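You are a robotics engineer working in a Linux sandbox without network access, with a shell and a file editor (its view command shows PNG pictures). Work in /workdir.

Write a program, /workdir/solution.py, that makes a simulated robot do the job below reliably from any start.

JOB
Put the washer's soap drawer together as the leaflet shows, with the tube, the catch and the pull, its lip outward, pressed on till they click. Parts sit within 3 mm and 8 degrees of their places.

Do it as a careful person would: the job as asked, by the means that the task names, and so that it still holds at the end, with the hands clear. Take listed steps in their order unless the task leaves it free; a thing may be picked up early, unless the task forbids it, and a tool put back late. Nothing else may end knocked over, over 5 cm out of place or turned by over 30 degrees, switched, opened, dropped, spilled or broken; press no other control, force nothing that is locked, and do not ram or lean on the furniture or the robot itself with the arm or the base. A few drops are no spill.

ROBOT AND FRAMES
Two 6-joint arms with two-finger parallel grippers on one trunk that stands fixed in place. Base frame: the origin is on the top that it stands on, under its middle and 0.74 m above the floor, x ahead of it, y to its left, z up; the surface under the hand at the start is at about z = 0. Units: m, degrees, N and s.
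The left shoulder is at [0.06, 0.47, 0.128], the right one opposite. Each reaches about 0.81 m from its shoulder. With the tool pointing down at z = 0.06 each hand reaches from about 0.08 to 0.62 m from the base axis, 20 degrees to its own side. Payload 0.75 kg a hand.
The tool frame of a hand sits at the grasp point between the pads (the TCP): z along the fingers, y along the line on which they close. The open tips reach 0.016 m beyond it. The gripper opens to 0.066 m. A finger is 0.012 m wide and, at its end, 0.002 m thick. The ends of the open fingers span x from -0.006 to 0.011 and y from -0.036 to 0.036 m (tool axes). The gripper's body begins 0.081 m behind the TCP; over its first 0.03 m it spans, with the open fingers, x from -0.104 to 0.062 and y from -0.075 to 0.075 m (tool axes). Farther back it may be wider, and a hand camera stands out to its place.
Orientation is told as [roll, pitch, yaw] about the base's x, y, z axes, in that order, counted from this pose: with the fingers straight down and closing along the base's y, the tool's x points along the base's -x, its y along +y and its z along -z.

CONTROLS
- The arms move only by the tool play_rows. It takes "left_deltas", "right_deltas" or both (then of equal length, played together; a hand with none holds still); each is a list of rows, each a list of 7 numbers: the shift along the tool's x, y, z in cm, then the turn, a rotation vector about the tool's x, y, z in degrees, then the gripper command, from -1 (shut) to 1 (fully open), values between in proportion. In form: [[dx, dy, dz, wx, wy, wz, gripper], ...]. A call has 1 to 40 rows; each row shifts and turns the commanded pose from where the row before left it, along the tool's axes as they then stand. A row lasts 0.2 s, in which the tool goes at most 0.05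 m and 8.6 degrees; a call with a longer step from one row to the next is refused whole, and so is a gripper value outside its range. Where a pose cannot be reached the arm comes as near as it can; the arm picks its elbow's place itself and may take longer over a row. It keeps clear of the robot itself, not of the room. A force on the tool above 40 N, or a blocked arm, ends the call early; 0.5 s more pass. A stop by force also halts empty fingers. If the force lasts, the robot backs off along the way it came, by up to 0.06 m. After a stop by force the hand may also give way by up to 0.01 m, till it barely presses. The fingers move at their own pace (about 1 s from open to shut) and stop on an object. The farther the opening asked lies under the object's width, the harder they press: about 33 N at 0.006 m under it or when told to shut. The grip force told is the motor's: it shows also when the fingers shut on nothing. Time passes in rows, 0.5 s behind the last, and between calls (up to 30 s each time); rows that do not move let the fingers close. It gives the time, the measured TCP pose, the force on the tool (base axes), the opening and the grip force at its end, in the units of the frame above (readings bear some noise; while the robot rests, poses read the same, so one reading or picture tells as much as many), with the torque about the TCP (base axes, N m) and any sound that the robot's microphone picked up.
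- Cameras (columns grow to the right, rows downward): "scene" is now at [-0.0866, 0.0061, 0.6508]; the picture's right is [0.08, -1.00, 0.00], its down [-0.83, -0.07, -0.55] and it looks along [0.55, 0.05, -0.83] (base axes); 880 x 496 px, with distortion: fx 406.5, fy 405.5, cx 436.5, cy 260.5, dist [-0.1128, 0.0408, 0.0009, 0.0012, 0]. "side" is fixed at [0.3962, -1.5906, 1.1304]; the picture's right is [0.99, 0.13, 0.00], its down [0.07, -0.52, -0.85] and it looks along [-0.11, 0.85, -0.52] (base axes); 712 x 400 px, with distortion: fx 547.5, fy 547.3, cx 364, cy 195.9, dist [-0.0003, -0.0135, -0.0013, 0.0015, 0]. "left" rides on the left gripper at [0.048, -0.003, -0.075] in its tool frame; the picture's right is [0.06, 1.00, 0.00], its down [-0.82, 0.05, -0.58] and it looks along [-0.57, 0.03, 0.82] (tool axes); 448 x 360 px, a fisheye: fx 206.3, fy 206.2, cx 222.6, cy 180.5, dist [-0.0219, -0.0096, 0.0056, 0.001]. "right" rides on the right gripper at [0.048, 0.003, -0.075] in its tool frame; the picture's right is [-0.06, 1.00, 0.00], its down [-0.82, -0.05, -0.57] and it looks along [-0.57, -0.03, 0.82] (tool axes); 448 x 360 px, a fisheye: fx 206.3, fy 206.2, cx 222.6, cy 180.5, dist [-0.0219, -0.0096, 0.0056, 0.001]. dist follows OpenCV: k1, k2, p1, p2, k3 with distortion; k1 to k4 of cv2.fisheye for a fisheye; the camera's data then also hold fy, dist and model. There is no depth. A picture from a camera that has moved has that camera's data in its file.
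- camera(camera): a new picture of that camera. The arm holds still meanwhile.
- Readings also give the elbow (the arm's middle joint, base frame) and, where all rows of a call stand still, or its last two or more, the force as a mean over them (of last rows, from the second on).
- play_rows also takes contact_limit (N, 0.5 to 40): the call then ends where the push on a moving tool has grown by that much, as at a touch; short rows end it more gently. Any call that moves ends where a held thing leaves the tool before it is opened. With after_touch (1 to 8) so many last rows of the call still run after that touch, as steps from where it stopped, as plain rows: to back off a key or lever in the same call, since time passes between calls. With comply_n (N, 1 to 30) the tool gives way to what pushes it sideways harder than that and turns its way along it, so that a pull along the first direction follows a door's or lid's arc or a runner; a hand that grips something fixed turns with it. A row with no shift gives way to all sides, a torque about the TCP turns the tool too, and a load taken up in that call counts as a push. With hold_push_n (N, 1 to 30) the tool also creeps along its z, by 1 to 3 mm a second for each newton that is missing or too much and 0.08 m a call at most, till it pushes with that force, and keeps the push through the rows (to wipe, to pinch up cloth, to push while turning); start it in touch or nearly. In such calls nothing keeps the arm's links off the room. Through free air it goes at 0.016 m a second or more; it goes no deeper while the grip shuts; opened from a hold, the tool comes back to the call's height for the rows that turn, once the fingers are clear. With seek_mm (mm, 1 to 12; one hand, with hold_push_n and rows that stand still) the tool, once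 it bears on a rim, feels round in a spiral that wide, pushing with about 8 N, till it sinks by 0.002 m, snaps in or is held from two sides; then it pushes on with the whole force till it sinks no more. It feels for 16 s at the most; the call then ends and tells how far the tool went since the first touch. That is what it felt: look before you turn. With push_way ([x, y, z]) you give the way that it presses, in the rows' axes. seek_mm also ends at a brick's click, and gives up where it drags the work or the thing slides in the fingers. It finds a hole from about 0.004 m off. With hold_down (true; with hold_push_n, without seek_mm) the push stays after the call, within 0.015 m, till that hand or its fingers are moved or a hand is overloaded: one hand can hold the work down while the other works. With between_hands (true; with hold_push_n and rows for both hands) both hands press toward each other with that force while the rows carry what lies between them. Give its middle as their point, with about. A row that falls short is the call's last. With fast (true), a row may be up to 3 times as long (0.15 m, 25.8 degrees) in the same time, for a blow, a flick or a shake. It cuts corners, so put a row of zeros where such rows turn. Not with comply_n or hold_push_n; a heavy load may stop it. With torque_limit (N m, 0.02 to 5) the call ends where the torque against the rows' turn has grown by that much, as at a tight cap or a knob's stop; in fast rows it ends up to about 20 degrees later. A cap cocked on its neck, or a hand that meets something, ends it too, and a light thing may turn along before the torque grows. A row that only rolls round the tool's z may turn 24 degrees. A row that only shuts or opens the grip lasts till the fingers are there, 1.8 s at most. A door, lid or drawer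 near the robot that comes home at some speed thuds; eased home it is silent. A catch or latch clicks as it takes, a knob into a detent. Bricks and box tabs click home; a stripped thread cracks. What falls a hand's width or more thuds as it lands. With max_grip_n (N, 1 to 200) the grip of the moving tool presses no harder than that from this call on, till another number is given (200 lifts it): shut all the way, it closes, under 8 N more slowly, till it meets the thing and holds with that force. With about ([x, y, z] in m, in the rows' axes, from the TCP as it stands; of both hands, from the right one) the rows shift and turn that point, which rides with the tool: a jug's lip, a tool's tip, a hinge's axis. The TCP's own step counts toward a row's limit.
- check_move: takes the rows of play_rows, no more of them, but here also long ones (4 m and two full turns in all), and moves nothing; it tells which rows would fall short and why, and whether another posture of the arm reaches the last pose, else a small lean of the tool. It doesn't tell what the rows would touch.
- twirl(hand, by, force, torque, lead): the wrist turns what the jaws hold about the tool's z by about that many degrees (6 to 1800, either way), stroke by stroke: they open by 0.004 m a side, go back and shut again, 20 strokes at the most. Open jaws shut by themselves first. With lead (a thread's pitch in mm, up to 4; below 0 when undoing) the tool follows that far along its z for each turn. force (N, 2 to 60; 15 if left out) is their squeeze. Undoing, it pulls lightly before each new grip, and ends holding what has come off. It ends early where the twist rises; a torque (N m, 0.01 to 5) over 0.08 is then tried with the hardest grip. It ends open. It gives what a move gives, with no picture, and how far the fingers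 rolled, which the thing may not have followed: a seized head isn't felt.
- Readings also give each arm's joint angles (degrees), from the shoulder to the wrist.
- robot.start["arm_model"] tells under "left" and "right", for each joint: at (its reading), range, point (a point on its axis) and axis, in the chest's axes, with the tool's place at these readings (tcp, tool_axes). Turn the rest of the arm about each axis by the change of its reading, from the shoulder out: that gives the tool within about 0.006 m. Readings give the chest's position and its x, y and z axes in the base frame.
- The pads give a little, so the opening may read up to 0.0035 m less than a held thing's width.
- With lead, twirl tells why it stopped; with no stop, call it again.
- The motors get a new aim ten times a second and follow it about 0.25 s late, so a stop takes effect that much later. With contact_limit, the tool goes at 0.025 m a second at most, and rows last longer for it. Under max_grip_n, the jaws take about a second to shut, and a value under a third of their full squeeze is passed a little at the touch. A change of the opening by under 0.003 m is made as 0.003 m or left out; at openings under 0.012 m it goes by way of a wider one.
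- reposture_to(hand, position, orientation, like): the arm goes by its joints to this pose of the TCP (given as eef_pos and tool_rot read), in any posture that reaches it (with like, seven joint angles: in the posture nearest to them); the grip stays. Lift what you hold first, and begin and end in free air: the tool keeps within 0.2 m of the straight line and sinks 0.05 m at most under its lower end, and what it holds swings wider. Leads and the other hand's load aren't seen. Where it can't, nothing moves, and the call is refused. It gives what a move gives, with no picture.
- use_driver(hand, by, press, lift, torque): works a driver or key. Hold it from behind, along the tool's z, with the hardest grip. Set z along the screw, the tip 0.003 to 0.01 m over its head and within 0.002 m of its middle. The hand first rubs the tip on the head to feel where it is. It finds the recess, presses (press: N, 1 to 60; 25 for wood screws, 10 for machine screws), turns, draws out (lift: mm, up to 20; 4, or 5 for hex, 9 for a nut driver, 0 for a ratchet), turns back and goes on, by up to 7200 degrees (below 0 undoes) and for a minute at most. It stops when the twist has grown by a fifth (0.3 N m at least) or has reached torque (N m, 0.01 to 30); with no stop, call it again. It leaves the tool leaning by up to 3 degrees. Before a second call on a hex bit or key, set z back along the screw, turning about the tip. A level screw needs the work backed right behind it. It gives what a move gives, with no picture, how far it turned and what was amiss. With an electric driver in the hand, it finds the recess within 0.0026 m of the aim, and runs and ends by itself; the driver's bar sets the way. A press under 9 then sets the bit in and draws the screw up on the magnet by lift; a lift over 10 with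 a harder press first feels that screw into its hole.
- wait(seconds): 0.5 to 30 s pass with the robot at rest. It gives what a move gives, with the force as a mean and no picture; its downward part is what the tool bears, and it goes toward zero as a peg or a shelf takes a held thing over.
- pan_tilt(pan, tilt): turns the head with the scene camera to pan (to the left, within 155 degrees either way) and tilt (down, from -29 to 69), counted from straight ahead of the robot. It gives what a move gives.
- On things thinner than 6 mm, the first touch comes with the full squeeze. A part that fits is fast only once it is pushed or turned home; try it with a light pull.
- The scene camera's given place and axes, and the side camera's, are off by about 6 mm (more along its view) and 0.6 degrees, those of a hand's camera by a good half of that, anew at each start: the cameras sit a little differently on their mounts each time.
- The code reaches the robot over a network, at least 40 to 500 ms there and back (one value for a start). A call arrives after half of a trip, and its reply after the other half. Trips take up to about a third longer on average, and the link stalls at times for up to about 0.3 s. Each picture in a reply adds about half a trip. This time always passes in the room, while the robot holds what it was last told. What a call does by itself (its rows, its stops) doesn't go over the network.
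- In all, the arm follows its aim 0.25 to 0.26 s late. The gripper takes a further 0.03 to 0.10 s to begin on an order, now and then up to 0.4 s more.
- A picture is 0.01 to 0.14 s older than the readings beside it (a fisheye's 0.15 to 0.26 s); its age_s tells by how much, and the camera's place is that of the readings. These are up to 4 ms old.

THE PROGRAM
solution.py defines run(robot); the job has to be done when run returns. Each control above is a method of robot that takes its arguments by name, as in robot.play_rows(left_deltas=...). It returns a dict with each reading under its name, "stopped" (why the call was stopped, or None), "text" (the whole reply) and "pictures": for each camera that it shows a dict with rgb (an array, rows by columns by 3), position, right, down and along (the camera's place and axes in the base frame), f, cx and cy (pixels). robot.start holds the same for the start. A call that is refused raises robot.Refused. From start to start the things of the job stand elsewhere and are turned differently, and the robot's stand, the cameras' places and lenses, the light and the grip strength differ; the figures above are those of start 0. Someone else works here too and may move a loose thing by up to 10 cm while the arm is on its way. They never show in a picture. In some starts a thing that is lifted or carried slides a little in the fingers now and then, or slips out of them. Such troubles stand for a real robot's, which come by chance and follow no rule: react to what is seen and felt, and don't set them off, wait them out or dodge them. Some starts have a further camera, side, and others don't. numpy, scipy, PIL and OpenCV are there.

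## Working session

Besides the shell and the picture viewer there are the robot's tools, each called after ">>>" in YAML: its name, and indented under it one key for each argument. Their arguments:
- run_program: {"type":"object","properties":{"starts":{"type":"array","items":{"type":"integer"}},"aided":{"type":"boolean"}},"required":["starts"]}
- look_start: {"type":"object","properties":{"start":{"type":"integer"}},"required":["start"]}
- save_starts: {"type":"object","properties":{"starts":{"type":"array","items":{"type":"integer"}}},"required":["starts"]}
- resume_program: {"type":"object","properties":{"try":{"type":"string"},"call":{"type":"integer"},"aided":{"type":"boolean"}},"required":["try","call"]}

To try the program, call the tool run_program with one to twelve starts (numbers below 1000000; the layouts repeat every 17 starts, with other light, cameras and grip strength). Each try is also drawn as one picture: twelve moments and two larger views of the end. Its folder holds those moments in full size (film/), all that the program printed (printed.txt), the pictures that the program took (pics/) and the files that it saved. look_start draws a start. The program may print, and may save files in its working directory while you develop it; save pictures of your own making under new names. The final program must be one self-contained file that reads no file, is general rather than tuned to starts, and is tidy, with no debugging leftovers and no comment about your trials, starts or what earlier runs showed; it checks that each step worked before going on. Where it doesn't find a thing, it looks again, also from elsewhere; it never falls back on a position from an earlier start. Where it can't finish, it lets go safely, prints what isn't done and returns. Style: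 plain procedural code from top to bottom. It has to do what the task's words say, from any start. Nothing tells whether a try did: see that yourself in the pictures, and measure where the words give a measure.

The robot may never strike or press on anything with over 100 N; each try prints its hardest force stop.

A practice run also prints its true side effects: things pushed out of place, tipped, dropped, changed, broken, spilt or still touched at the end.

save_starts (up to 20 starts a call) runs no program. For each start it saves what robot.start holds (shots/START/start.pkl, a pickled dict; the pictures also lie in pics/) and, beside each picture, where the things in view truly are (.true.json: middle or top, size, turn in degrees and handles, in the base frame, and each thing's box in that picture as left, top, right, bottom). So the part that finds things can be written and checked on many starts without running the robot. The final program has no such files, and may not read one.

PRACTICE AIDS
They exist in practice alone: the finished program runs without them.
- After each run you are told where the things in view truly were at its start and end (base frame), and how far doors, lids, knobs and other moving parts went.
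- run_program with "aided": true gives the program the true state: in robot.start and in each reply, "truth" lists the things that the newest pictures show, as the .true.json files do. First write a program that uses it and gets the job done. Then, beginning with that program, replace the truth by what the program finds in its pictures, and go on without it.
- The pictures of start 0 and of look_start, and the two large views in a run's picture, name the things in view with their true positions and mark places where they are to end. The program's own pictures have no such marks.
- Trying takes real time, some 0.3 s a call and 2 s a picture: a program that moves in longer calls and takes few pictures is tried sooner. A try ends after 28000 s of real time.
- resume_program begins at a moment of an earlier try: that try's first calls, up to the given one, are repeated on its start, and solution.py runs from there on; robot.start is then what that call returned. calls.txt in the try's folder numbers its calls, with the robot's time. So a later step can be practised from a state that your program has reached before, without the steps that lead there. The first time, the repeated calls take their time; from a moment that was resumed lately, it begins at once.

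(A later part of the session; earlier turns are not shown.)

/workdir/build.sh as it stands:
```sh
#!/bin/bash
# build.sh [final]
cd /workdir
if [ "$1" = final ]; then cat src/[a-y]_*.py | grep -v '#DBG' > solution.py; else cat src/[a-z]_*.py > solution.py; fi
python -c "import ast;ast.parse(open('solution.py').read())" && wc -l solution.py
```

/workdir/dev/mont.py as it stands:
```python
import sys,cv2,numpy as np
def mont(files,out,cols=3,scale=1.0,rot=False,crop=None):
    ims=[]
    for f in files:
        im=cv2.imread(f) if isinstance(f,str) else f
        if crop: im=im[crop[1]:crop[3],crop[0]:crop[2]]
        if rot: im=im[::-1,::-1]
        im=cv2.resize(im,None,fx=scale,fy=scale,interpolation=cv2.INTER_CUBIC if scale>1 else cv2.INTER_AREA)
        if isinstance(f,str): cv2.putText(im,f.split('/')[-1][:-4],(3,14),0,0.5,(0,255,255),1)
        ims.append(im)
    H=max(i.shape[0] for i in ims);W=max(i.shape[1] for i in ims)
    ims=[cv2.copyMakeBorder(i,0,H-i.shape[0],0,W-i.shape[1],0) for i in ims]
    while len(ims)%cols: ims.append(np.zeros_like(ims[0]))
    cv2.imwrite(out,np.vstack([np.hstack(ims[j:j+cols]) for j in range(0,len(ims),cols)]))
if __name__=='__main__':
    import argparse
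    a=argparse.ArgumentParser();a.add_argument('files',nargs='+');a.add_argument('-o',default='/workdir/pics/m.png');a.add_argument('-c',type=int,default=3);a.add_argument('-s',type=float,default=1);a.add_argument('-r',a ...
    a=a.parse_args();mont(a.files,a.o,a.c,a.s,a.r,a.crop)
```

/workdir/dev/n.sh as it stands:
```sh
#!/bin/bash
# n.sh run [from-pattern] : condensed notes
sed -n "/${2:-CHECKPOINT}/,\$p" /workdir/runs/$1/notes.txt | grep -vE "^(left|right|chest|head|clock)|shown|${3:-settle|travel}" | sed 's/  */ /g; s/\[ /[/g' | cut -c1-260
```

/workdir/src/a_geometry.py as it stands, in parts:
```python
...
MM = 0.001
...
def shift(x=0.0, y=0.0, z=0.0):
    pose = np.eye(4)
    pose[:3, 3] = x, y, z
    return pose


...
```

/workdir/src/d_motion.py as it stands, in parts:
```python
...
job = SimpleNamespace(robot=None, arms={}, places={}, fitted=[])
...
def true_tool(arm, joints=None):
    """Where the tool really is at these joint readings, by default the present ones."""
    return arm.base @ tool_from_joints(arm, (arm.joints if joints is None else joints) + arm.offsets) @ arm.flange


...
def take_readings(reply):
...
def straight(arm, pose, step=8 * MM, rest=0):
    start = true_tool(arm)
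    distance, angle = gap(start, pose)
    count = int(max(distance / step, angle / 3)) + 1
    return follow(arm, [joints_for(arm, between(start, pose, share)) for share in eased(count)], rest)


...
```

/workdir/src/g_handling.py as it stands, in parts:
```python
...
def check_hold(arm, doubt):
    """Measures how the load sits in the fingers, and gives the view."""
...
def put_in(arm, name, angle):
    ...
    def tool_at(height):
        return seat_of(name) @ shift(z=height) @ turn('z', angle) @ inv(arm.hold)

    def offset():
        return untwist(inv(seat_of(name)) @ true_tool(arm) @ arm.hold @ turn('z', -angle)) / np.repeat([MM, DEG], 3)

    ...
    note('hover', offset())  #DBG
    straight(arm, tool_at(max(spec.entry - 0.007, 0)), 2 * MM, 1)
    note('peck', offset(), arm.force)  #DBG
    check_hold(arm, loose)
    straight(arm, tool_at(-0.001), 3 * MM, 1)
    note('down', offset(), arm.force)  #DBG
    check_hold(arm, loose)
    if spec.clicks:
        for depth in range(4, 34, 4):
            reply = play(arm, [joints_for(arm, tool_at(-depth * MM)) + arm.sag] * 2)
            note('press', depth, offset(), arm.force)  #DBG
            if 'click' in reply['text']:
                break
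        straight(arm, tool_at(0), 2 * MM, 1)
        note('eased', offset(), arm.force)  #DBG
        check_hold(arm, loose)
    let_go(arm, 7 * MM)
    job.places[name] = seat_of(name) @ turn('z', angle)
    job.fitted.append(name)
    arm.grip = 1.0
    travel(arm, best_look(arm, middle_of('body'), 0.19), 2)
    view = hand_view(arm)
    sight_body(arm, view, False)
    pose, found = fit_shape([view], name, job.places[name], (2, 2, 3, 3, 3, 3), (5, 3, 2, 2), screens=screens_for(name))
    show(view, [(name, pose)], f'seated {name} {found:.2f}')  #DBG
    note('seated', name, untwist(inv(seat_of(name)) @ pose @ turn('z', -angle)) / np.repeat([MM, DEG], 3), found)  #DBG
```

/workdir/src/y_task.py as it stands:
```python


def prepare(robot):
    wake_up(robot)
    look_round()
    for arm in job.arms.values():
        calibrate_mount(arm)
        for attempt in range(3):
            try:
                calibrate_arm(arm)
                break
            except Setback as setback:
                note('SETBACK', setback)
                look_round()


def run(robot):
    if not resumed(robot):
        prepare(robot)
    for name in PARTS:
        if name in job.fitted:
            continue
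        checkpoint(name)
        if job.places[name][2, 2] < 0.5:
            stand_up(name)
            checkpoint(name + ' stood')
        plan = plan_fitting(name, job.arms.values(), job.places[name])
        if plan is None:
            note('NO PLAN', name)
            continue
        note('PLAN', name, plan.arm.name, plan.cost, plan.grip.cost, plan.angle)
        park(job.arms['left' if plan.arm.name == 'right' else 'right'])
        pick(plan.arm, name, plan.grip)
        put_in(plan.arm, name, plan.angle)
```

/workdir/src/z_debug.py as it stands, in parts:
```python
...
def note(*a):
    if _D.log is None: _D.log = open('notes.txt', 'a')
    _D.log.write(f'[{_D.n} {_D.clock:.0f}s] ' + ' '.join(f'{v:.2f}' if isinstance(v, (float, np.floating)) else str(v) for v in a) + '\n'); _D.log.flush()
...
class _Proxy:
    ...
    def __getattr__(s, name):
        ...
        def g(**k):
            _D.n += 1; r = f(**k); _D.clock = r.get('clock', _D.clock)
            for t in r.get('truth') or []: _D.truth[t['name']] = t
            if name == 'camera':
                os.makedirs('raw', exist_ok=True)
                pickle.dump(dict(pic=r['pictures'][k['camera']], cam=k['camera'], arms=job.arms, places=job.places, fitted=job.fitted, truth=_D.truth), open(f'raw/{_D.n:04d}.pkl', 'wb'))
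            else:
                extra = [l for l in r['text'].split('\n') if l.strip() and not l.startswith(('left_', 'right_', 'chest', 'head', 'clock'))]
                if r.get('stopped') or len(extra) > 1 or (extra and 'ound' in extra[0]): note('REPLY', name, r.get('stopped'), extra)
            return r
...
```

```bash
cd /workdir; dev/n.sh 012_start5 | grep -v "sight\|miss" | sed 's/"right joints allow[^"]*",//; s/"left joints allow[^"]*",//' | head -130; grep shown runs/012_start5/notes.txt | grep -E "catch|tube" | cut -c1-40 | tr '\n' ';'
```

```text
[54 107s] CHECKPOINT 54 tube
[54 107s] STAND tube right 1.23 [0.19 -0.22 0. ] [25.08 12.38 139.67 74.49 50.2 -145.69] [42.13 35.11 96.29 27.23 89.67 20.42]
[64 139s] gripped 14.50 15.00 [0.17 0.05 0.36 0.06 0.1 0.12]
[66 141s] hold tube [-0.3 -0.2 -0.19 0.54 -1.21 1.03] 14.50 0.91
[68 147s] hold tube [0.21 -0.23 -0.06 -0.28 -0.09 -0.83] 14.50 0.89
[72 156s] put down [0.17 -0.65 -0.8 -0.14 -0.17 0.03]
[74 159s] CHECKPOINT 74 tube stood
[74 159s] PLAN tube right 0.07 0.00 210
[84 182s] gripped 14.70 15.00 [-0.16 -0.3 0.07 0.1 -0.1 -0.11]
[86 183s] hold tube [-1.16 -0.05 -0.45 0.42 1.36 -0.02] 14.70 0.94
[88 186s] hold tube [0.28 -0.03 -0.69 -0.14 0.39 0. ] 14.70 0.95
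[88 186s] body False [0.26 -0.7 -0.47 0.01 0.15 -1.08] 0.85
[93 195s] hold tube [0.42 -0.32 -0.38 0.5 0.3 0. ] 14.70 0.89
[93 195s] body True [0.54 0.14 0.13 -0.03 -0. 0.02] 0.70
[95 200s] hover [-0.05 -0.32 15.27 -0.25 -0.16 0.16]
[96 202s] peck [-0.07 -0.05 7.53 -0.12 -0.22 0.06] [0. -0.6 0.4]
[97 202s] hold tube [0.26 -0.33 -0.22 0.39 0.11 0.03] 14.70 0.69
[98 203s] down [0.11 0.17 0.84 -0.17 -0.19 0.03] [-0.1 0.5 7.1]
[99 203s] hold tube [0.24 -0.46 -0.29 0.6 0.04 0.07] 14.70 0.72
[100 204s] press 4 [0.1 0.07 0.84 -0.17 -0.19 0.03] [-1.4 -2.8 1.6]
[101 205s] press 8 [1.3 -0.8 0.56 -0.26 -0.35 0.15] [-0.3 -2.8 6.4]
[102 206s] press 12 [3.16 -1.03 0.3 -0.39 -0.85 0.19] [-1.7 -2.9 13.2]
[103 207s] press 16 [5.61 -1.67 -0.87 -0.51 -1.35 0.14] [-0.6 -3.8 17.6]
[104 208s] press 20 [6.9 -2.13 -1.33 -0.64 -1.62 0.16] [-1.2 -4.6 19.5]
[105 209s] press 24 [8.21 -2.4 -2.42 -0.68 -1.93 0.2 ] [-0.5 -5.6 23.5]
[106 210s] press 28 [9.97 -2.89 -3.89 -0.76 -2.32 0.35] [-1.7 -6.1 23.9]
[107 211s] press 32 [10.99 -3.23 -6.45 -0.92 -2.46 0.39] [-0.6 -6. 23.4]
[108 213s] eased [0.26 0.18 -1.46 0.1 0.35 -0.1 ] [0. -0.6 -2.1]
[109 213s] hold tube [0.15 -0.19 0.08 0.36 2.39 0.05] 14.70 0.84
[113 218s] body False [-1.88 0.93 -0.09 -0.05 0.22 1.05] 0.83
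[113 218s] seated tube [-0.17 -0.32 1.28 -2.07 -0.22 -0.01] 0.95
[113 218s] CHECKPOINT 113 cap
[113 218s] PLAN cap right 0.09 0.00 270
[122 238s] gripped 23.70 24.80 [0.16 -0.13 0.5 -0.03 -0.01 0.39]
[124 240s] hold cap [-0.41 -0.13 0.04 0.05 -0.26 -0.01] 23.70 0.97
[126 243s] hold cap [0.44 -0.08 -0.48 -0.18 0.06 -0.11] 23.70 0.96
[126 243s] body False [0.15 -0.12 -0.14 -0.02 0.16 0.02] 0.84
[131 251s] hold cap [0.34 -0.03 -0.18 -0.16 0.66 -0.2 ] 23.70 0.89
[131 251s] body True [0.28 0.09 0.01 0. 0.05 0.03] 0.80
[135 261s] hover [0.48 -0.72 42.64 -0.06 0.12 0.17]
[136 262s] peck [0.26 0.22 33.44 -0.05 -0.22 0.12] [0.2 -0.2 1.3]
[137 262s] hold cap [0.53 -0.04 -0.61 -0.16 2.85 -0.25] 23.70 0.91
[138 266s] down [3.74 -1.56 9.45 -0.6 -0.94 0.09] [-0.6 -3.7 14.9]
[139 266s] hold cap [0.15 -0.37 -0.93 -0.25 4.63 0.15] 23.70 0.81
[143 271s] body False [0.51 -0.49 0.01 -0.07 0.22 -0.16] 0.85
[143 271s] seated cap [-0.43 -0.7 3.95 -1.48 1.93 -0.15] 0.95
[143 271s] CHECKPOINT 143 cover
[143 271s] PLAN cover right 0.29 0.00 0
[154 293s] gripped 10.80 11.40 [-0.23 -0.27 0.15 0.07 -0.2 0.19]
[156 294s] hold cover [-0.61 -0.06 -0.51 0.55 -0.67 0.03] 10.80 0.93
[158 298s] hold cover [0.37 0.02 0.11 0.05 1.12 -0.19] 10.80 0.89
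[158 298s] body False [-0.33 0.22 0.74 0.02 0.12 -0.2 ] 0.89
[163 306s] hold cover [0.93 0.03 0.26 0.15 3.11 -0.11] 10.80 0.82
[163 306s] body True [0.33 0.1 0.03 0.02 -0.12 0.32] 0.63
[166 313s] hover [-0.04 -0.16 13.29 -0.09 0.04 -0.12]
[167 315s] peck [0.8 -0.29 4.34 0.05 0.03 -0.12] [-0.6 0.4 6.5]
[168 315s] hold cover [1.01 0.08 -2.15 0.96 2.28 -0.27] 10.80 0.93
[169 316s] down [1.17 -1.55 3.9 -0.64 0. 0.41] [0. 0. 11.8]
[170 316s] hold cover [0.05 0.23 -0.02 -0.85 0.59 0.21] 10.80 0.95
[174 321s] body False [0.4 -0.37 -0.07 -0.04 -0.13 0.3 ] 0.89
[174 321s] seated cover [-0.38 1.5 7.88 0.51 1.9 -0.32] 0.89
[174 321s] CHECKPOINT 174 gate
[174 321s] PLAN gate left 0.80 0.73 0
[187 352s] gripped 10.80 11.40 [0.27 0.51 0.24 -0.18 0.01 0.1 ]
[189 353s] hold gate [-0.83 0.42 0.15 1.07 0.63 -1.38] 10.80 0.91
[191 356s] hold gate [-0.4 -0.31 0.63 0.14 0.13 0.92] 10.80 0.99
[191 356s] body False [-0.15 0.41 -0.23 -0.07 -0.17 0.41] 0.99
[196 364s] hold gate [-0.49 0.42 0.88 -0.46 0.16 -0.45] 10.80 0.98
[196 364s] body True [0.7 -0.5 0.28 -0.02 -0.01 -0.15] 0.97
[200 374s] hover [-0.14 0.27 46.07 0.03 -0.01 -0.37]
[201 376s] peck [0.65 0.67 38.98 0.12 -0.01 -0.35] [0.1 2.6 2.1]
[202 376s] hold gate [-0.34 0.47 0.66 -0.5 0.38 -0.37] 10.80 0.96
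[203 380s] down [-1.4 -0.3 4.47 0.1 0.38 0.21] [-0.5 -1.9 0.7]
[204 380s] hold gate [-0.17 -0.21 0.32 -0.07 0.76 1.46] 10.80 0.77
[208 385s] body False [-1.85 -0.05 -0.52 -0.08 -0.28 -0.44] 1.00
[208 385s] seated gate [-0.4 0.47 -0.33 -0.17 -0.66 -0.34] 0.83
[208 385s] CHECKPOINT 208 divider
[208 385s] PLAN divider left 0.08 0.00 0
[220 410s] gripped 10.80 11.40 [0.7 -0.02 0.29 0.01 0.17 0.51]
[222 412s] hold divider [-0.47 -0.1 -0.13 1.77 1. 0.43] 10.80 0.93
[224 415s] hold divider [1.71 -0.17 0.51 -1.76 0.27 -0.25] 10.80 0.84
[224 415s] body False [-0.07 0.08 0.27 -0.06 -0.18 0.11] 1.00
[228 421s] hold divider [0.21 -0.17 0.39 -1.21 1.7 0.26] 10.80 0.58
[228 421s] body True [0.11 -0.54 0.5 0. -0.02 0.05] 0.89
[232 431s] hover [-0.06 -1.91 45.15 -0.05 -0.19 0.09]
[233 433s] peck [-1.26 -1.88 44.84 0. 0.81 0.23] [0.6 2. 16. ]
[234 433s] hold divider [-1.13 -0.07 -0.26 -1.38 0.73 0.16] 10.80 0.59
[235 437s] down [-12.37 -4.49 39.41 -0.86 4.49 0. ] [-2.1 8.5 35.2]
[236 437s] hold divider [-0.23 0.33 -0.39 -2.44 -2.08 -0.45] 10.80 0.83
[240 442s] body False [-5.85 -0.49 -0.48 -0.09 -0.11 0.15] 0.99
[240 442s] seated divider [0.52 -0.15 1.1 0.39 -0.51 0.1 ] 0.86
[240 442s] CHECKPOINT 240 cup
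[240 442s] PLAN cup right 0.36 0.00 0
[251 467s] gripped 45.50 47.00 [1.01 -0.23 0.59 -0.12 0.02 0.19]
[253 468s] hold cup [-0.32 -0.23 0.11 -0.18 0.19 -0.23] 45.50 0.98
[255 473s] hold cup [0.11 0.14 -0.18 0.28 0.18 0.09] 45.50 0.95
[255 473s] body False [-0.17 0.17 0.03 0.04 -0.14 -0.29] 0.98
[260 480s] hold cup [0.1 0.09 -0.27 0.31 -0.17 0.06] 45.50 0.96
[260 480s] body True [-0.16 -1.09 -0.12 0.06 0.01 0.12] 0.76
[264 490s] hover [-1.42 -0.02 42.41 0.23 0.1 -0.12]
[265 492s] peck [-0.76 -4.55 36.27 -0.84 0.03 -0.02] [0.3 0. 0.8]
[266 492s] hold cup [0.15 0.07 -0.38 0.35 0.12 0.08] 45.50 0.97
[267 496s] down [3.87 3.79 16.26 -0.2 -1.17 0.45] [-1.7 -3.6 18.9]
[268 496s] hold cup [-0.27 -0.21 0.04 -0.03 3.18 0.44] 45.80 0.50
[272 500s] body False [2.12 0.12 0.11 -0.11 -0.17 -0.43] 0.85
[272 500s] seated cup [0.85 0.4 4.54 1.08 -1.03 2.92] 0.59
[272 500s] CHECKPOINT 272 catch
[272 500s] STAND catch right 1.64 [0.07 -0.2 0. ] [62.22 17.27 128.81 29.39 70.39 17.63] [107.69 34.17 105.52 -26.21 84.44 151.12]
[282 522s] gripped 25.30 25.80 [0.21 -0.1 0.95 0.26 0.15 0.37]
[284 524s] hold catch [-0.41 -0.1 -0.04 -0.09 0.52 0.01] 25.30 0.91
[286 530s] hold catch [-0.25 -0.06 0.11 0.04 -0.32 0.09] 25.10 0.89
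[290 539s] put down [2.2 0.32 0.54 0.06 -0.49 0.41]
[292 542s] CHECKPOINT 292 catch stood
[292 542s] PLAN catch right 2.08 1.73 0
[302 563s] gripped 24.80 25.80 [-0.04 -0.62 0.7 0.14 -0.09 0.57]
[304 565s] hold catch [-0.03 0.07 0.16 -0.05 -0.43 -0.2 ] 24.80 0.98
[306 568s] hold catch [-0.06 -0.06 0.27 -0.06 0.53 0.32] 24.80 0.96
[306 568s] body False [-0.1 -0.05 0.04 -0.11 -0.09 -0.14] 0.89
[311 576s] hold catch [-0.19 0.01 0.02 0.06 0.61 -0.02] 24.80 0.99
[311 576s] body True [0.36 -0.39 0.13 -0.01 -0. 0.13] 0.79
[312 579s] hover [-0.07 -0.39 13.65 -0.17 -0.21 -0.01]
[313 581s] peck [1.31 0.62 11.23 0.45 -0.45 -0.06] [0.9 -2.8 14.6]
[314 581s] hold catch [-0.02 -0.19 -0.11 0.07 0.65 -0.09] 24.80 0.96
[315 583s] down [1.38 0.62 11.14 -0.03 -0.66 0.41] [-1.4 -4.5 19. ]
[316 583s] hold catch [0.01 -0.19 -0.18 0.17 0.44 -0.23] 24.80 0.97
[317 584s] press 4 [2.68 0.35 10.95 -0.12 -0.86 0.37] [-0.9 -6.3 16.9]
[318 585s] press 8 [5.1 0.13 11.19 -0.17 -1.63 0.4 ] [-0.5 -5.4 20.6]
[319 586s] press 12 [6.66 -0.03 11.01 -0.25 -1.94 0.24] [-0.1 -6. 23. ]
[320 587s] press 16 [7.76 -0.08 10.73 -0.22 -2.43 0.05] [0.6 -6. 29.3]
[321 588s] press 20 [9.2 -0.28 10.64 -0.19 -2.81 0.06] [-0.3 -8.5 33. ]
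[56 120s] shown 20 sight tube 0.91 0.75;[58 128s] shown 21 sight tube 0.68 0.86;[66 141s] shown 22 hold tube 0.91;[68 147s] shown 23 hold tube 0.89;[76 165s] shown 24 sight tube 0.50 0.84;[78 170s] shown 25 sight tube 0.57 0.81;[86 183s] shown 26 hold tube 0.94;[88 186s] shown 27 hold tube 0.95;[93 195s] shown 29 hold tube 0.89;[97 202s] shown 31 hold tube 0.69;[99 203s] shown 32 hold tube 0.72;[109 213s] shown 33 hold tube 0.84;[113 218s] shown 35 seated tube 0.95;[274 506s] shown 91 sight catch 0.68 1.0;[276 511s] shown 92 sight catch 0.82 0.8;[284 524s] shown 93 hold catch 0.91;[286 530s] shown 94 hold catch 0.89;[294 547s] shown 95 sight catch 0.63 0.9;[296 552s] shown 96 sight catch 0.66 0.9;[304 565s] shown 97 hold catch 0.98;[306 568s] shown 98 hold catch 0.96;[311 576s] shown 100 hold catch 0.99;[314 581s] shown 102 hold catch 0.96;[316 583s] shown 103 hold catch 0.97;
```

```bash
cd /workdir; grep -c REPLY runs/012_start5/notes.txt; python - <<'EOF'
import pickle,glob
for n in (113,143,168,170,174,208,234,236,240,272):
    t=pickle.load(open(f'/workdir/runs/012_start5/raw/{n:04d}.pkl','rb'))['truth']
    print(n,[(k.split()[-1],v['centre'],v['tilt']) for k,v in t.items() if k.split()[-1] in('body','tube','cap','cover','divider','cup') and abs(v['centre'][1])<.1 and v['centre'][0]<.25])
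EOF
grep shown runs/012_start5/notes.txt | sed -n '44,90p' | awk '{print $1,$4,$5,$6}' | tr '\n' ';'; python dev/mont.py runs/012_start5/shown/0{32,33,35}.jpg -c 3 -s 0.8 --crop 60 0 836 460
```

```text
1
113 [('body', [0.153, -0.04, 0.022], 0), ('tube', [0.12, -0.042, 0.024], 180)]
143 [('body', [0.154, -0.039, 0.022], 0), ('cap', [0.122, -0.041, 0.034], 0), ('tube', [0.121, -0.041, 0.024], 180)]
168 [('body', [0.154, -0.039, 0.022], 0), ('cap', [0.122, -0.041, 0.034], 0), ('cover', [0.203, -0.035, 0.048], 1), ('tube', [0.121, -0.041, 0.024], 180)]
170 [('body', [0.154, -0.039, 0.022], 0), ('cap', [0.122, -0.041, 0.034], 0), ('cover', [0.204, -0.035, 0.047], 0), ('tube', [0.121, -0.041, 0.024], 180)]
174 [('body', [0.154, -0.039, 0.022], 0), ('cap', [0.122, -0.041, 0.034], 0), ('cover', [0.204, -0.035, 0.047], 0), ('tube', [0.121, -0.041, 0.024], 180)]
208 [('body', [0.155, -0.04, 0.022], 0), ('cap', [0.122, -0.042, 0.034], 0), ('cover', [0.204, -0.036, 0.047], 0), ('tube', [0.121, -0.042, 0.024], 180)]
234 [('body', [0.154, -0.039, 0.022], 0), ('cap', [0.122, -0.041, 0.034], 0), ('cover', [0.204, -0.035, 0.047], 0), ('divider', [0.178, 0.012, 0.07], 2), ('tube', [0.121, -0.041, 0.024], 180)]
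236 [('body', [0.156, -0.046, 0.022], 0), ('cap', [0.123, -0.048, 0.034], 0), ('cover', [0.205, -0.042, 0.047], 0), ('divider', [0.18, 0.005, 0.07], 2), ('tube', [0.123, -0.048, 0.024], 180)]
240 [('body', [0.156, -0.046, 0.022], 0), ('cap', [0.123, -0.048, 0.034], 0), ('cover', [0.205, -0.042, 0.047], 0), ('divider', [0.177, 0.006, 0.032], 0), ('tube', [0.123, -0.048, 0.024], 180)]
272 [('body', [0.157, -0.044, 0.022], 0), ('cap', [0.124, -0.046, 0.034], 0), ('cover', [0.206, -0.04, 0.047], 0), ('divider', [0.178, 0.008, 0.032], 0), ('cup', [0.107, 0.004, 0.045], 22), ('tube', [0.123, -0.046, 0.024], 180)]
[139 44 hold cap;[143 45 body 0.85;[143 46 seated cap;[145 47 sight cover;[147 48 sight cover;[156 49 hold cover;[158 50 hold cover;[158 51 body 0.89;[163 52 hold cover;[163 53 body 0.63;[168 54 hold cover;[170 55 hold cover;[174 56 body 0.89;[174 57 seated cover;[177 58 sight gate;[179 59 sight gate;[189 60 hold gate;[191 61 hold gate;[191 62 body 0.99;[196 63 hold gate;[196 64 body 0.97;[202 65 hold gate;[204 66 hold gate;[208 67 body 1.00;[208 68 seated gate;[210 69 sight divider;[212 70 sight divider;[222 71 hold divider;[224 72 hold divider;[224 73 body 1.00;[228 74 hold divider;[228 75 body 0.89;[234 76 hold divider;[236 77 hold divider;[240 78 body 0.99;[240 79 seated divider;[243 80 sight cup;[245 81 sight cup;[253 82 hold cup;[255 83 hold cup;[255 84 body 0.98;[260 85 hold cup;[260 86 body 0.76;[266 87 hold cup;[268 88 hold cup;[272 89 body 0.85;[272 90 seated cup;
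```

View /workdir/runs/012_start5/film.png

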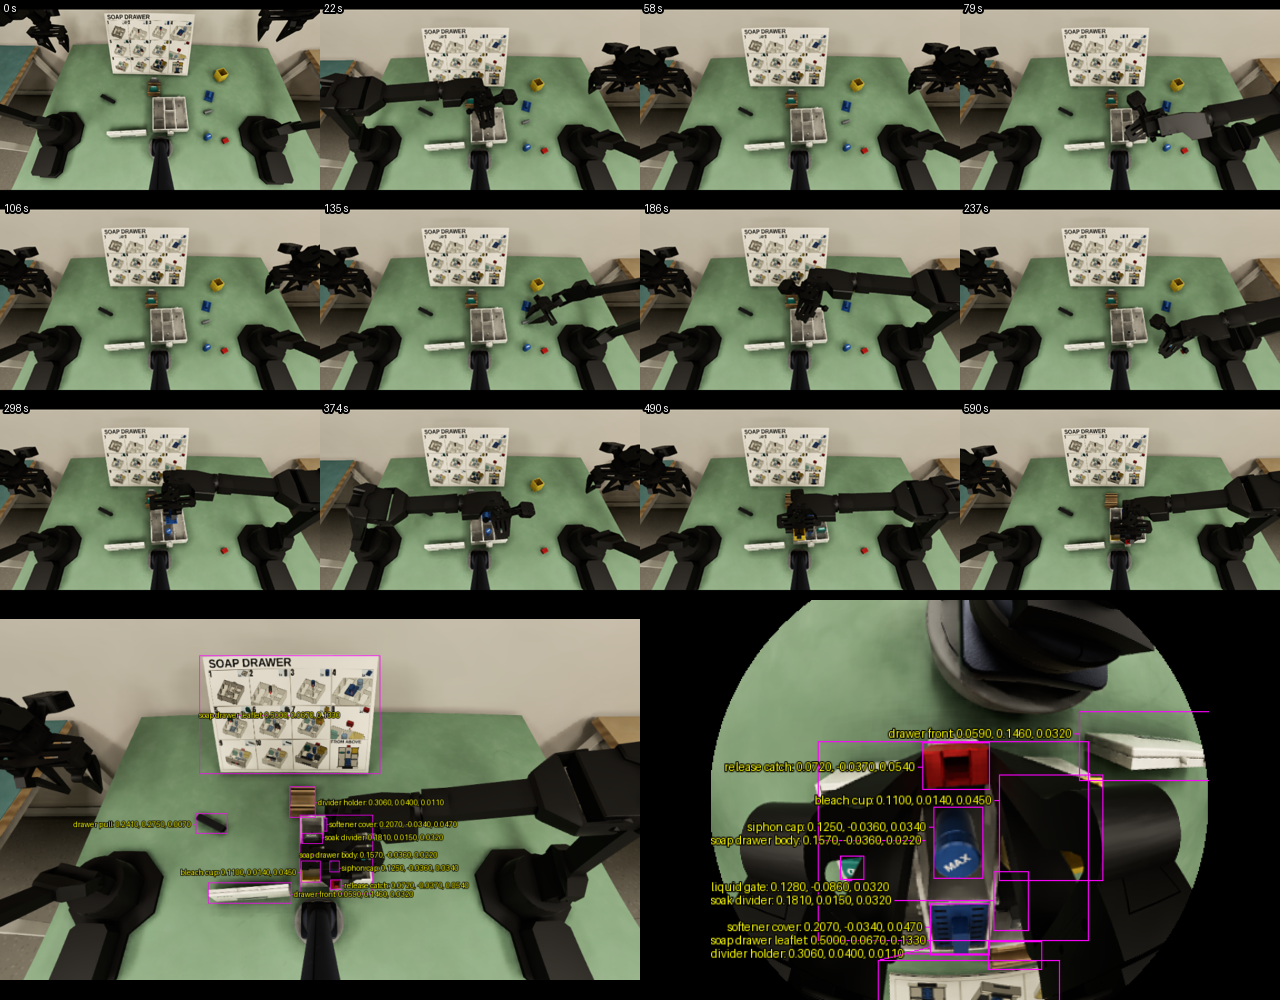

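```bash
cd /workdir; python dev/mont.py runs/012_start5/shown/0{32,33,35,54,57,71,75,76,87}.jpg -c 3 -s 0.8 --crop 60 0 836 460; dev/n.sh 012_start5 "CHECKPOINT 208" zzz | head -32
```

```text
[208 385s] CHECKPOINT 208 divider
[208 385s] PLAN divider left 0.08 0.00 0
[208 385s] travel left [341.24 42.57 110.19] room 30.00 20.00 0 16
[210 390s] sight divider [-1.49 -4.5 0.01] [333.64 35.29 5. ] 88.27 0.66 0.71
[210 390s] travel left [331.31 33.51 97.01] room 21.67 20.00 0 17
[212 394s] sight divider [-0.03 -0.3 0.2 ] [333.61 34.99 5.2 ] 89.07 0.61 0.74
[214 398s] settle 0 [0.93 -2.2 11.51] [-0.11 0.92 0.63 0.37 -0.39 0.14]
[215 401s] settle 1 [-0.18 1.23 -3.58] [0.12 -0.19 -0.36 -0.42 0.22 -0.25]
[217 404s] settle 0 [1.23 -0.6 2.48] [-0.19 0.38 -0.19 0.27 0.43 0.08]
[218 407s] settle 1 [-1.34 0.79 -1.45] [0.04 -0.3 0.26 0.1 -0.61 -0.19]
[219 409s] settle 2 [0.68 -0.06 -2.16] [-0.01 -0.37 0.23 -0.12 -0.07 0.24]
[220 410s] gripped 10.80 11.40 [0.7 -0.02 0.29 0.01 0.17 0.51]
[220 410s] miss [-0.7 -0.6 -2.46 -0.02 -0.41 -0.3 ]
[222 412s] hold divider [-0.47 -0.1 -0.13 1.77 1. 0.43] 10.80 0.93
[222 412s] travel left [153.78 -51.09 146.1 ] room 11.70 7.59 0 9
[224 415s] hold divider [1.71 -0.17 0.51 -1.76 0.27 -0.25] 10.80 0.84
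[224 415s] body False [-0.07 0.08 0.27 -0.06 -0.18 0.11] 1.00
[224 415s] travel left [172.05 8.31 121.57] room 20.00 18.00 0.14 6
[227 421s] settle 0 [0.2 0.43 -0.36] [0.05 0. -0.08 -0.17 0.02 -0.07]
[228 421s] hold divider [0.21 -0.17 0.39 -1.21 1.7 0.26] 10.80 0.58
[228 421s] body True [0.11 -0.54 0.5 0. -0.02 0.05] 0.89
[229 424s] settle 0 [-0.63 -1.15 0.05] [0.07 -0.01 0.02 0.07 0.19 -0.03]
[230 426s] settle 1 [-1.49 0.85 -0.65] [0.14 0.03 -0.17 0.01 -0.06 0.14]
[231 428s] settle 2 [-0.77 -0.12 -0.36] [0.13 -0. -0.07 -0.06 0.07 0.35]
[232 431s] settle 3 [1.91 0.04 1.15] [-0.18 -0.18 0.52 -0.08 -0.51 -0.09]
[232 431s] hover [-0.06 -1.91 45.15 -0.05 -0.19 0.09]
[233 433s] peck [-1.26 -1.88 44.84 0. 0.81 0.23] [0.6 2. 16. ]
[234 433s] hold divider [-1.13 -0.07 -0.26 -1.38 0.73 0.16] 10.80 0.59
[235 437s] down [-12.37 -4.49 39.41 -0.86 4.49 0. ] [-2.1 8.5 35.2]
[236 437s] hold divider [-0.23 0.33 -0.39 -2.44 -2.08 -0.45] 10.80 0.83
[238 440s] travel left [154.5 -54.95 127.26] room 25.07 17.78 0 6
[240 442s] body False [-5.85 -0.49 -0.48 -0.09 -0.11 0.15] 0.99
```

View /workdir/pics/m.png

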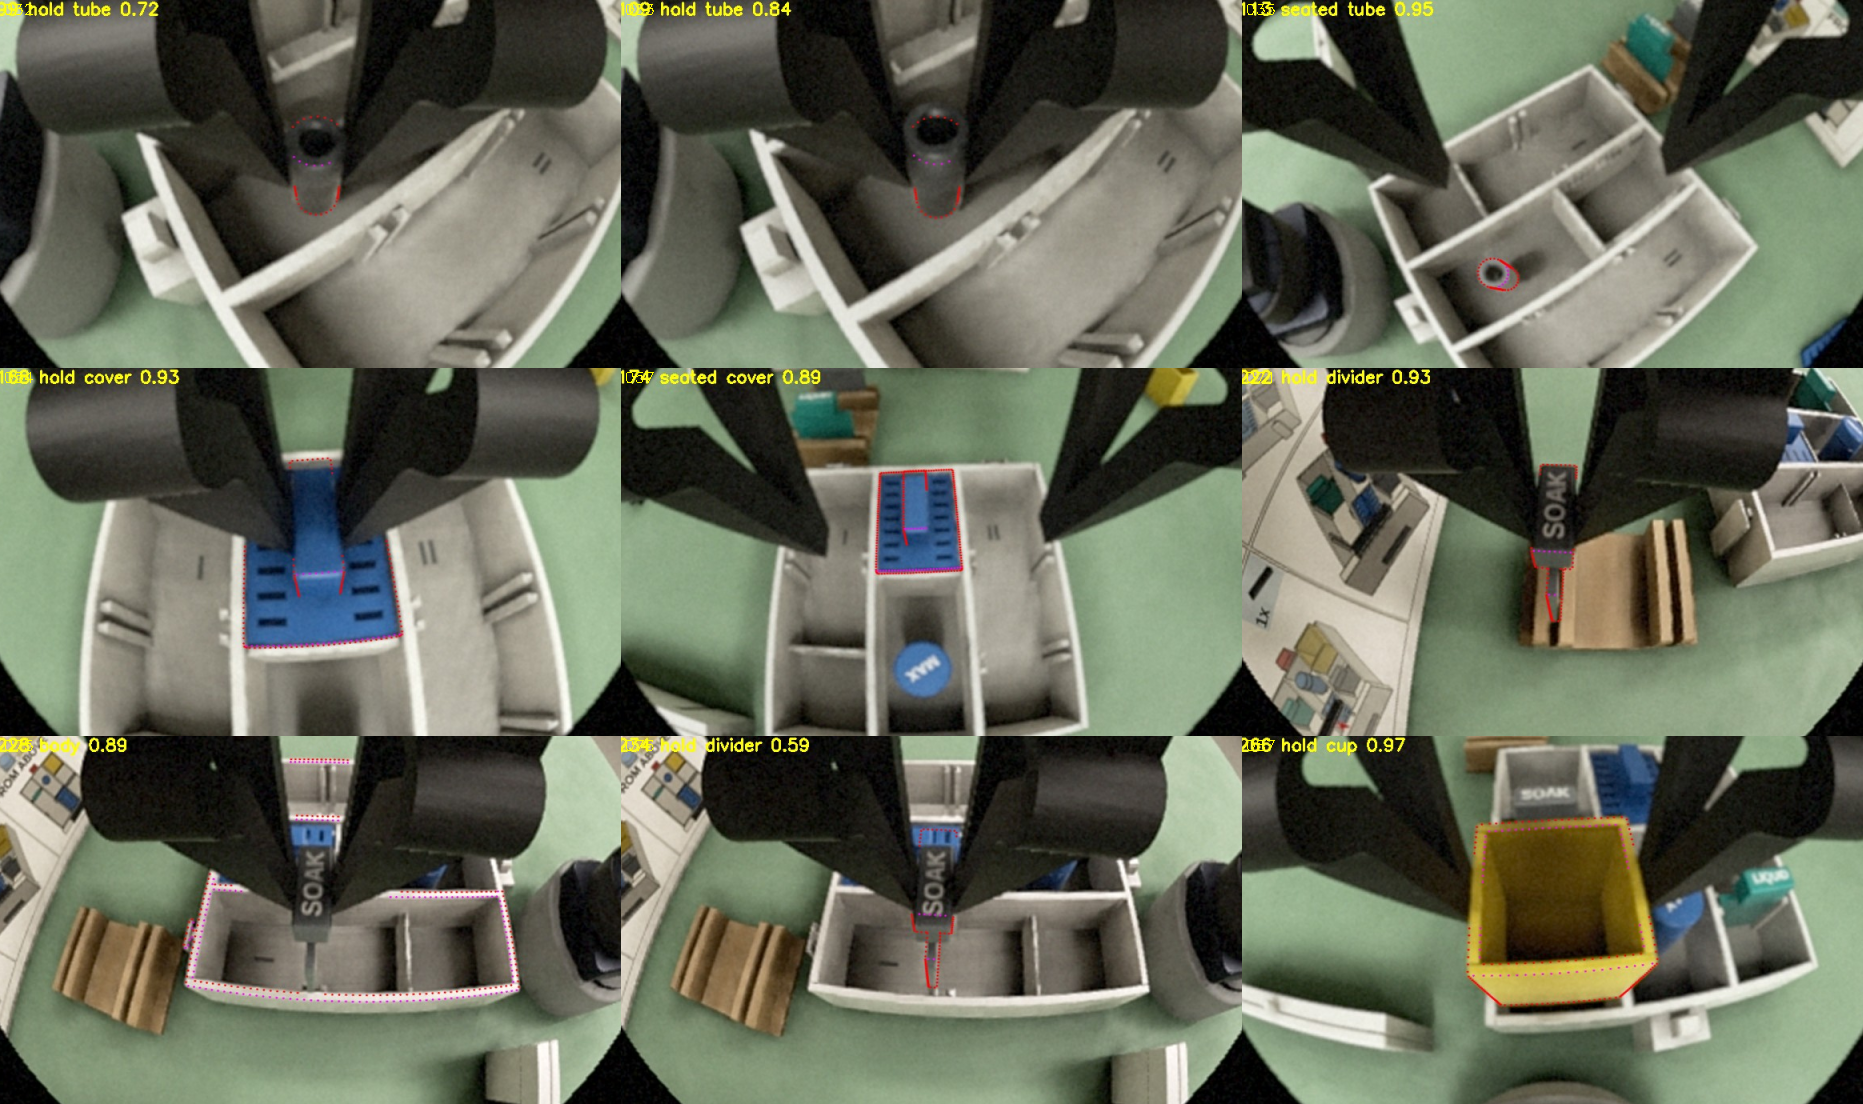

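```bash
cd /workdir; python - <<'EOF'
p='/workdir/src/z_debug.py'; s=open(p).read()
s=s.replace("""if l.strip() and not l.startswith(('left_', 'right_', 'chest', 'head', 'clock'))]
                if r.get('stopped') or len(extra) > 1 or (extra and 'ound' in extra[0]): note('REPLY', name, r.get('stopped'), extra)""","""if l.strip() and not l.startswith(('left_', 'right_', 'chest', 'head pan', 'clock')) and 'joints allow' not in l]
                if extra: note('REPLY', name, extra, [k for k in r if not k.startswith(('left', 'right', 'chest', 'head pan'))])""")
open(p,'w').write(s)
p='/workdir/src/y_task.py'; s=open(p).read()
s+="        return\n"
open(p,'w').write(s)
p='/workdir/src/g_handling.py'; s=open(p).read()
s=s.replace("for depth in range(4, 34, 4):","for depth in range(4, 20, 4):")
s=s.replace("""        note('eased', offset(), arm.force)  #DBG
        check_hold(arm, loose)
""","""        note('eased', offset(), arm.force)  #DBG
        check_hold(arm, loose)
        straight(arm, tool_at(0.008), 2 * MM, 2)
        note('pulled', offset(), arm.force)  #DBG
        check_hold(arm, loose)
        straight(arm, tool_at(0), 2 * MM, 1)
""")
open(p,'w').write(s)
EOF
./build.sh; echo "012_start5 74" > dev/resume.txt
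```

```text
1272 solution.py
```

>>> resume_program:
  try: "012_start5"
  call: 74
  aided: true

```text
start 5: the program ran to its end; ended at 223 s after 40 calls; force stops 0; side effects: none; picture: runs/013_start5/film.png
truly, at the start (base frame, m): soap drawer body middle [0.154, -0.039, 0.022], turned 93.0 degrees; siphon cap middle [0.053, -0.205, 0.022], turned 111.0 degrees; softener cover middle [0.271, -0.247, 0.012], turned -110.0 degrees; liquid gate middle [0.283, 0.039, 0.033], turned -90.0 degrees; soak divider middle [0.336, 0.039, 0.033], turned -90.0 degrees; bleach cup middle [0.392, -0.321, 0.027], turned -67.0 degrees; drawer front middle [0.059, 0.146, 0.032], turned -85.0 degrees; siphon tube middle [0.182, -0.226, 0.008], turned 109.0 degrees; release catch middle [0.04, -0.289, 0.008], turned -68.0 degrees; drawer pull middle [0.241, 0.275, 0.007], turned -117.0 degrees; soap drawer leaflet middle [0.5, 0.067, 0.133], turned -91.0 degrees
truly, at the end (base frame, m): soap drawer body middle [0.149, -0.045, 0.022], turned 94.0 degrees; siphon cap middle [0.053, -0.205, 0.022], turned 111.0 degrees; softener cover middle [0.271, -0.247, 0.012], turned -110.0 degrees; liquid gate middle [0.283, 0.039, 0.033], turned -90.0 degrees; soak divider middle [0.336, 0.039, 0.033], turned -90.0 degrees; bleach cup middle [0.392, -0.321, 0.027], turned -67.0 degrees; drawer front middle [0.059, 0.146, 0.032], turned -85.0 degrees; siphon tube middle [0.115, -0.047, 0.024], turned 32.0 degrees; release catch middle [0.04, -0.289, 0.008], turned -68.0 degrees; drawer pull middle [0.241, 0.275, 0.007], turned -117.0 degrees; divider holder middle [0.31, 0.039, 0.011], turned -90.0 degrees; soap drawer leaflet middle [0.5, 0.067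, 0.133], turned -91.0 degrees
real 252 cpu 4 calls 114
```

```bash
cd /workdir; dev/n.sh 013_start5 "hover"; ls runs/013_start5/raw; python - <<'EOF'
import pickle,glob
for f in sorted(glob.glob('/workdir/runs/013_start5/raw/*.pkl'))[-5:]:
    t=pickle.load(open(f,'rb'))['truth']; print(f[-8:],t['soap drawer body'],t['siphon tube'])
EOF
```

```text
[97 204s] hover [0.61 1.32 16.73 0.18 -0.11 -0.35]
[98 206s] peck [1.49 -3.1 13.16 -0.73 -0.36 0.44] [0.3 -1.1 12.6]
[99 206s] hold tube [0.22 -0.32 -0.05 0.22 2.7 0.02] 14.70 0.74
[100 208s] down [5.96 -5.66 11.91 -0.77 -1.81 -0.14] [1.6 0.4 15.3]
[101 208s] hold tube [0.73 0.11 -0.08 -0.25 4.19 0.01] 14.70 0.54
[102 210s] press 4 [6.59 -6. 11.73 -0.86 -1.99 -0.12] [1.1 -0.2 13.9]
[103 211s] press 8 [8.41 -6.87 10.3 -1.07 -2.44 -0.06] [1.3 0.9 14.5]
[104 212s] press 12 [10.83 -7.9 9.24 -1.2 -2.93 -0.01] [2.7 0.5 16.4]
[105 213s] press 16 [11.18 -7.34 5.9 -1.05 -2.89 -0.08] [1.8 -0.9 17.8]
[106 215s] eased [2.95 -3.47 5.64 -0.25 -0.86 -0.45] [1. 1.3 6.7]
[107 215s] hold tube [0.47 0.56 -0.11 -0.77 3.73 -0. ] 14.50 0.66
[108 217s] pulled [-0.34 -1.21 7.4 -0.13 0.11 0.16] [-0.1 0.5 -2.2]
[109 217s] hold tube [0.67 0.52 -0.14 -0.71 4.97 0.04] 14.50 0.63
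[114 223s] body False [-6.48 5.19 -0.53 -0.06 0.2 1.55] 0.81
[114 223s] seated tube [-0.15 -0.14 -0.75 0.57 -3.23 -0.02] 0.74
0076.pkl
0078.pkl
0086.pkl
0088.pkl
0093.pkl
0099.pkl
0101.pkl
0107.pkl
0109.pkl
0114.pkl
0099.pkl {'name': 'soap drawer body', 'centre': [0.154, -0.039, 0.022], 'size': [0.156, 0.183, 0.044], 'yaw': 93.0, 'tilt': 0, 'foot_top_z': [0.0, 0.044]} {'name': 'siphon tube', 'centre': [0.123, -0.039, 0.036], 'size': [0.015, 0.015, 0.04], 'yaw': 43.0, 'tilt': 180, 'foot_top_z': [0.016, 0.056]}
0101.pkl {'name': 'soap drawer body', 'centre': [0.154, -0.039, 0.022], 'size': [0.156, 0.183, 0.044], 'yaw': 93.0, 'tilt': 0, 'foot_top_z': [0.0, 0.044]} {'name': 'siphon tube', 'centre': [0.125, -0.036, 0.036], 'size': [0.015, 0.015, 0.04], 'yaw': 39.0, 'tilt': 170, 'foot_top_z': [0.014, 0.057]}
0107.pkl {'name': 'soap drawer body', 'centre': [0.152, -0.045, 0.022], 'size': [0.156, 0.183, 0.044], 'yaw': 94.0, 'tilt': 0, 'foot_top_z': [0.0, 0.044]} {'name': 'siphon tube', 'centre': [0.122, -0.04, 0.031], 'size': [0.015, 0.015, 0.04], 'yaw': 33.0, 'tilt': 157, 'foot_top_z': [0.009, 0.053]}
0109.pkl {'name': 'soap drawer body', 'centre': [0.15, -0.047, 0.022], 'size': [0.156, 0.183, 0.044], 'yaw': 94.0, 'tilt': 0, 'foot_top_z': [0.0, 0.044]} {'name': 'siphon tube', 'centre': [0.12, -0.043, 0.033], 'size': [0.015, 0.015, 0.04], 'yaw': 33.0, 'tilt': 157, 'foot_top_z': [0.01, 0.055]}
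0114.pkl {'name': 'soap drawer body', 'centre': [0.149, -0.045, 0.022], 'size': [0.156, 0.183, 0.044], 'yaw': 94.0, 'tilt': 0, 'foot_top_z': [0.0, 0.044]} {'name': 'siphon tube', 'centre': [0.115, -0.047, 0.024], 'size': [0.015, 0.015, 0.04], 'yaw': 32.0, 'tilt': 180, 'foot_top_z': [0.004, 0.044]}
```

```bash
cd /workdir; cp src/y_task.py dev/y_task_keep.py; cat > src/y_task.py <<'EOF'


def run(robot):
    d = pickle.load(open('/workdir/runs/012_start5/raw/0097.pkl', 'rb'))
    job.robot, job.arms, job.places, job.fitted = robot, d['arms'], d['places'], d['fitted']
    arm = job.arms['right']
    start = true_tool(arm)
    def say(tag, reply):
        t = {k['name']: k for k in robot.camera(camera='right').get('truth', [])}
        note(tag, (true_tool(arm) - start)[:3, 3] / MM, arm.force, [(t[k]['centre'], t[k]['foot_top_z'], t[k]['tilt']) for k in ('soap drawer body', 'siphon tube')], t['siphon tube'].keys())
    r = straight(arm, shift(z=-0.0085) @ start, 3 * MM, 1); note(r['text'], list(r)); say('down', r)
    say('up', straight(arm, shift(z=0.002) @ start, 3 * MM, 2))
    say('down', straight(arm, shift(z=-0.0085) @ start, 3 * MM, 1))
    for n in (8, 14, 20):
        r = robot.play_rows(right_deltas=[[0, 0, 0, 0, 0, 0, -1]] * 10, hold_push_n=n); take_readings(r); say(f'push {n}', r)
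    arm.command = arm.reading
    say('up', straight(arm, shift(z=0.010) @ true_tool(arm), 3 * MM, 2))
EOF
./build.sh
```

```text
1254 solution.py
```

>>> resume_program:
  try: "012_start5"
  call: 97
  aided: true

```text
start 5: the program ran to its end; ended at 217 s after 14 calls; force stops 0; side effects: sd tube is still touched; picture: runs/014_start5/film.png
truly, at the start (base frame, m): soap drawer body middle [0.154, -0.039, 0.022], turned 93.0 degrees; siphon cap middle [0.053, -0.205, 0.022], turned 111.0 degrees; softener cover middle [0.271, -0.247, 0.012], turned -110.0 degrees; liquid gate middle [0.283, 0.039, 0.033], turned -90.0 degrees; soak divider middle [0.336, 0.039, 0.033], turned -90.0 degrees; bleach cup middle [0.392, -0.321, 0.027], turned -67.0 degrees; drawer front middle [0.059, 0.146, 0.032], turned -85.0 degrees; siphon tube middle [0.182, -0.226, 0.008], turned 109.0 degrees; release catch middle [0.04, -0.289, 0.008], turned -68.0 degrees; drawer pull middle [0.241, 0.275, 0.007], turned -117.0 degrees; soap drawer leaflet middle [0.5, 0.067, 0.133], turned -91.0 degrees
truly, at the end (base frame, m): soap drawer body middle [0.153, -0.038, 0.022], turned 93.0 degrees; siphon cap middle [0.053, -0.205, 0.022], turned 111.0 degrees; softener cover middle [0.271, -0.247, 0.012], turned -110.0 degrees; liquid gate middle [0.283, 0.039, 0.033], turned -90.0 degrees; soak divider middle [0.336, 0.039, 0.033], turned -90.0 degrees; bleach cup middle [0.392, -0.321, 0.027], turned -67.0 degrees; drawer front middle [0.059, 0.146, 0.032], turned -85.0 degrees; siphon tube middle [0.12, -0.04, 0.026], turned 36.0 degrees; release catch middle [0.04, -0.289, 0.008], turned -68.0 degrees; drawer pull middle [0.241, 0.275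, 0.007], turned -117.0 degrees; divider holder middle [0.31, 0.039, 0.011], turned -90.0 degrees; soap drawer leaflet middle [0.5, 0.067, 0.133], turned -91.0 degrees
real 91 cpu 1 calls 14
```

```bash
cd /workdir; cut -c1-420 runs/014_start5/notes.txt | grep -v "^left"
```

```text
[1 203s] clock: 203.0
right_eef_pos: [0.1241, -0.0459, 0.0471]
right_tool_rot: [3.7, 0.6, 62.6]
right_ft_force: [-1.2, 1.0, 6.5]
right_torque: [-0.14, 0.05, 0.0]
right_gripper_width: 0.0147
right_finger_force: 31.9
right_joint angles: [79.7, 20.8, 0.0, 97.2, 4.3, 61.6, 15.0]
right_elbow: [0.089, -0.3098, 0.387]
right joints allow a turn about the tool's z of: [160.0, -190.0]
chest position: [-0.0, 0.0, 0.128]
chest axes: [[1.0, 0.0, 0.0], [0.0, 1.0, 0.0], [0.0, 0.0, 1.0]]
head pan, tilt: [0.0, 60.0] ['stopped', 'text', 'clock', 'left_eef_pos', 'left_tool_rot', 'left_ft_force', 'left_torque', 'left_gripper_width', 'left_finger_force', 'left_joint angles', 'left_elbow', 'right_eef_pos', 'right_tool_rot', 'right_ft_force', 'right_torque', 'right_gripper_width', 'right_finger_force', 'right_joint angles', 'right_elbow', "right joints allow a turn about the tool's z of", 'chest position', 
[2 203s] down [ 1.04  0.14 -6.62] [-1.2  1.   6.5] [([0.155, -0.038, 0.022], [0.0, 0.044], 0), ([0.122, -0.04, 0.024], [0.004, 0.045], 178)] dict_keys(['name', 'centre', 'size', 'yaw', 'tilt', 'foot_top_z'])
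[4 205s] up [0.23 0.33 0.66] [-0.8  0.2 -2.3] [([0.155, -0.039, 0.022], [0.0, 0.044], 0), ([0.121, -0.04, 0.031], [0.011, 0.052], 179)] dict_keys(['name', 'centre', 'size', 'yaw', 'tilt', 'foot_top_z'])
[6 206s] down [ 0.31  0.86 -6.55] [0.5 0.3 6.8] [([0.155, -0.038, 0.022], [0.0, 0.044], 0), ([0.121, -0.039, 0.024], [0.004, 0.044], 179)] dict_keys(['name', 'centre', 'size', 'yaw', 'tilt', 'foot_top_z'])
[8 209s] push 8 [ 0.59  1.03 -6.66] [ 0.1 -0.5  9.7] [([0.155, -0.038, 0.022], [0.0, 0.044], 0), ([0.121, -0.039, 0.024], [0.004, 0.044], 179)] dict_keys(['name', 'centre', 'size', 'yaw', 'tilt', 'foot_top_z'])
[10 212s] push 14 [ 0.45  1.84 -7.09] [-0.9 -1.4 14.1] [([0.155, -0.038, 0.022], [0.0, 0.044], 0), ([0.121, -0.039, 0.024], [0.004, 0.044], 180)] dict_keys(['name', 'centre', 'size', 'yaw', 'tilt', 'foot_top_z'])
[12 215s] push 20 [ 0.99  3.34 -8.63] [-0.4 -4.4 21. ] [([0.155, -0.036, 0.022], [0.0, 0.044], 0), ([0.122, -0.037, 0.024], [0.004, 0.044], 180)] dict_keys(['name', 'centre', 'size', 'yaw', 'tilt', 'foot_top_z'])
[14 217s] up [-0.85  1.23 -6.55] [ 0.3 -2.  -0.2] [([0.153, -0.038, 0.022], [0.0, 0.044], 0), ([0.12, -0.04, 0.026], [0.006, 0.046], 179)] dict_keys(['name', 'centre', 'size', 'yaw', 'tilt', 'foot_top_z'])
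```

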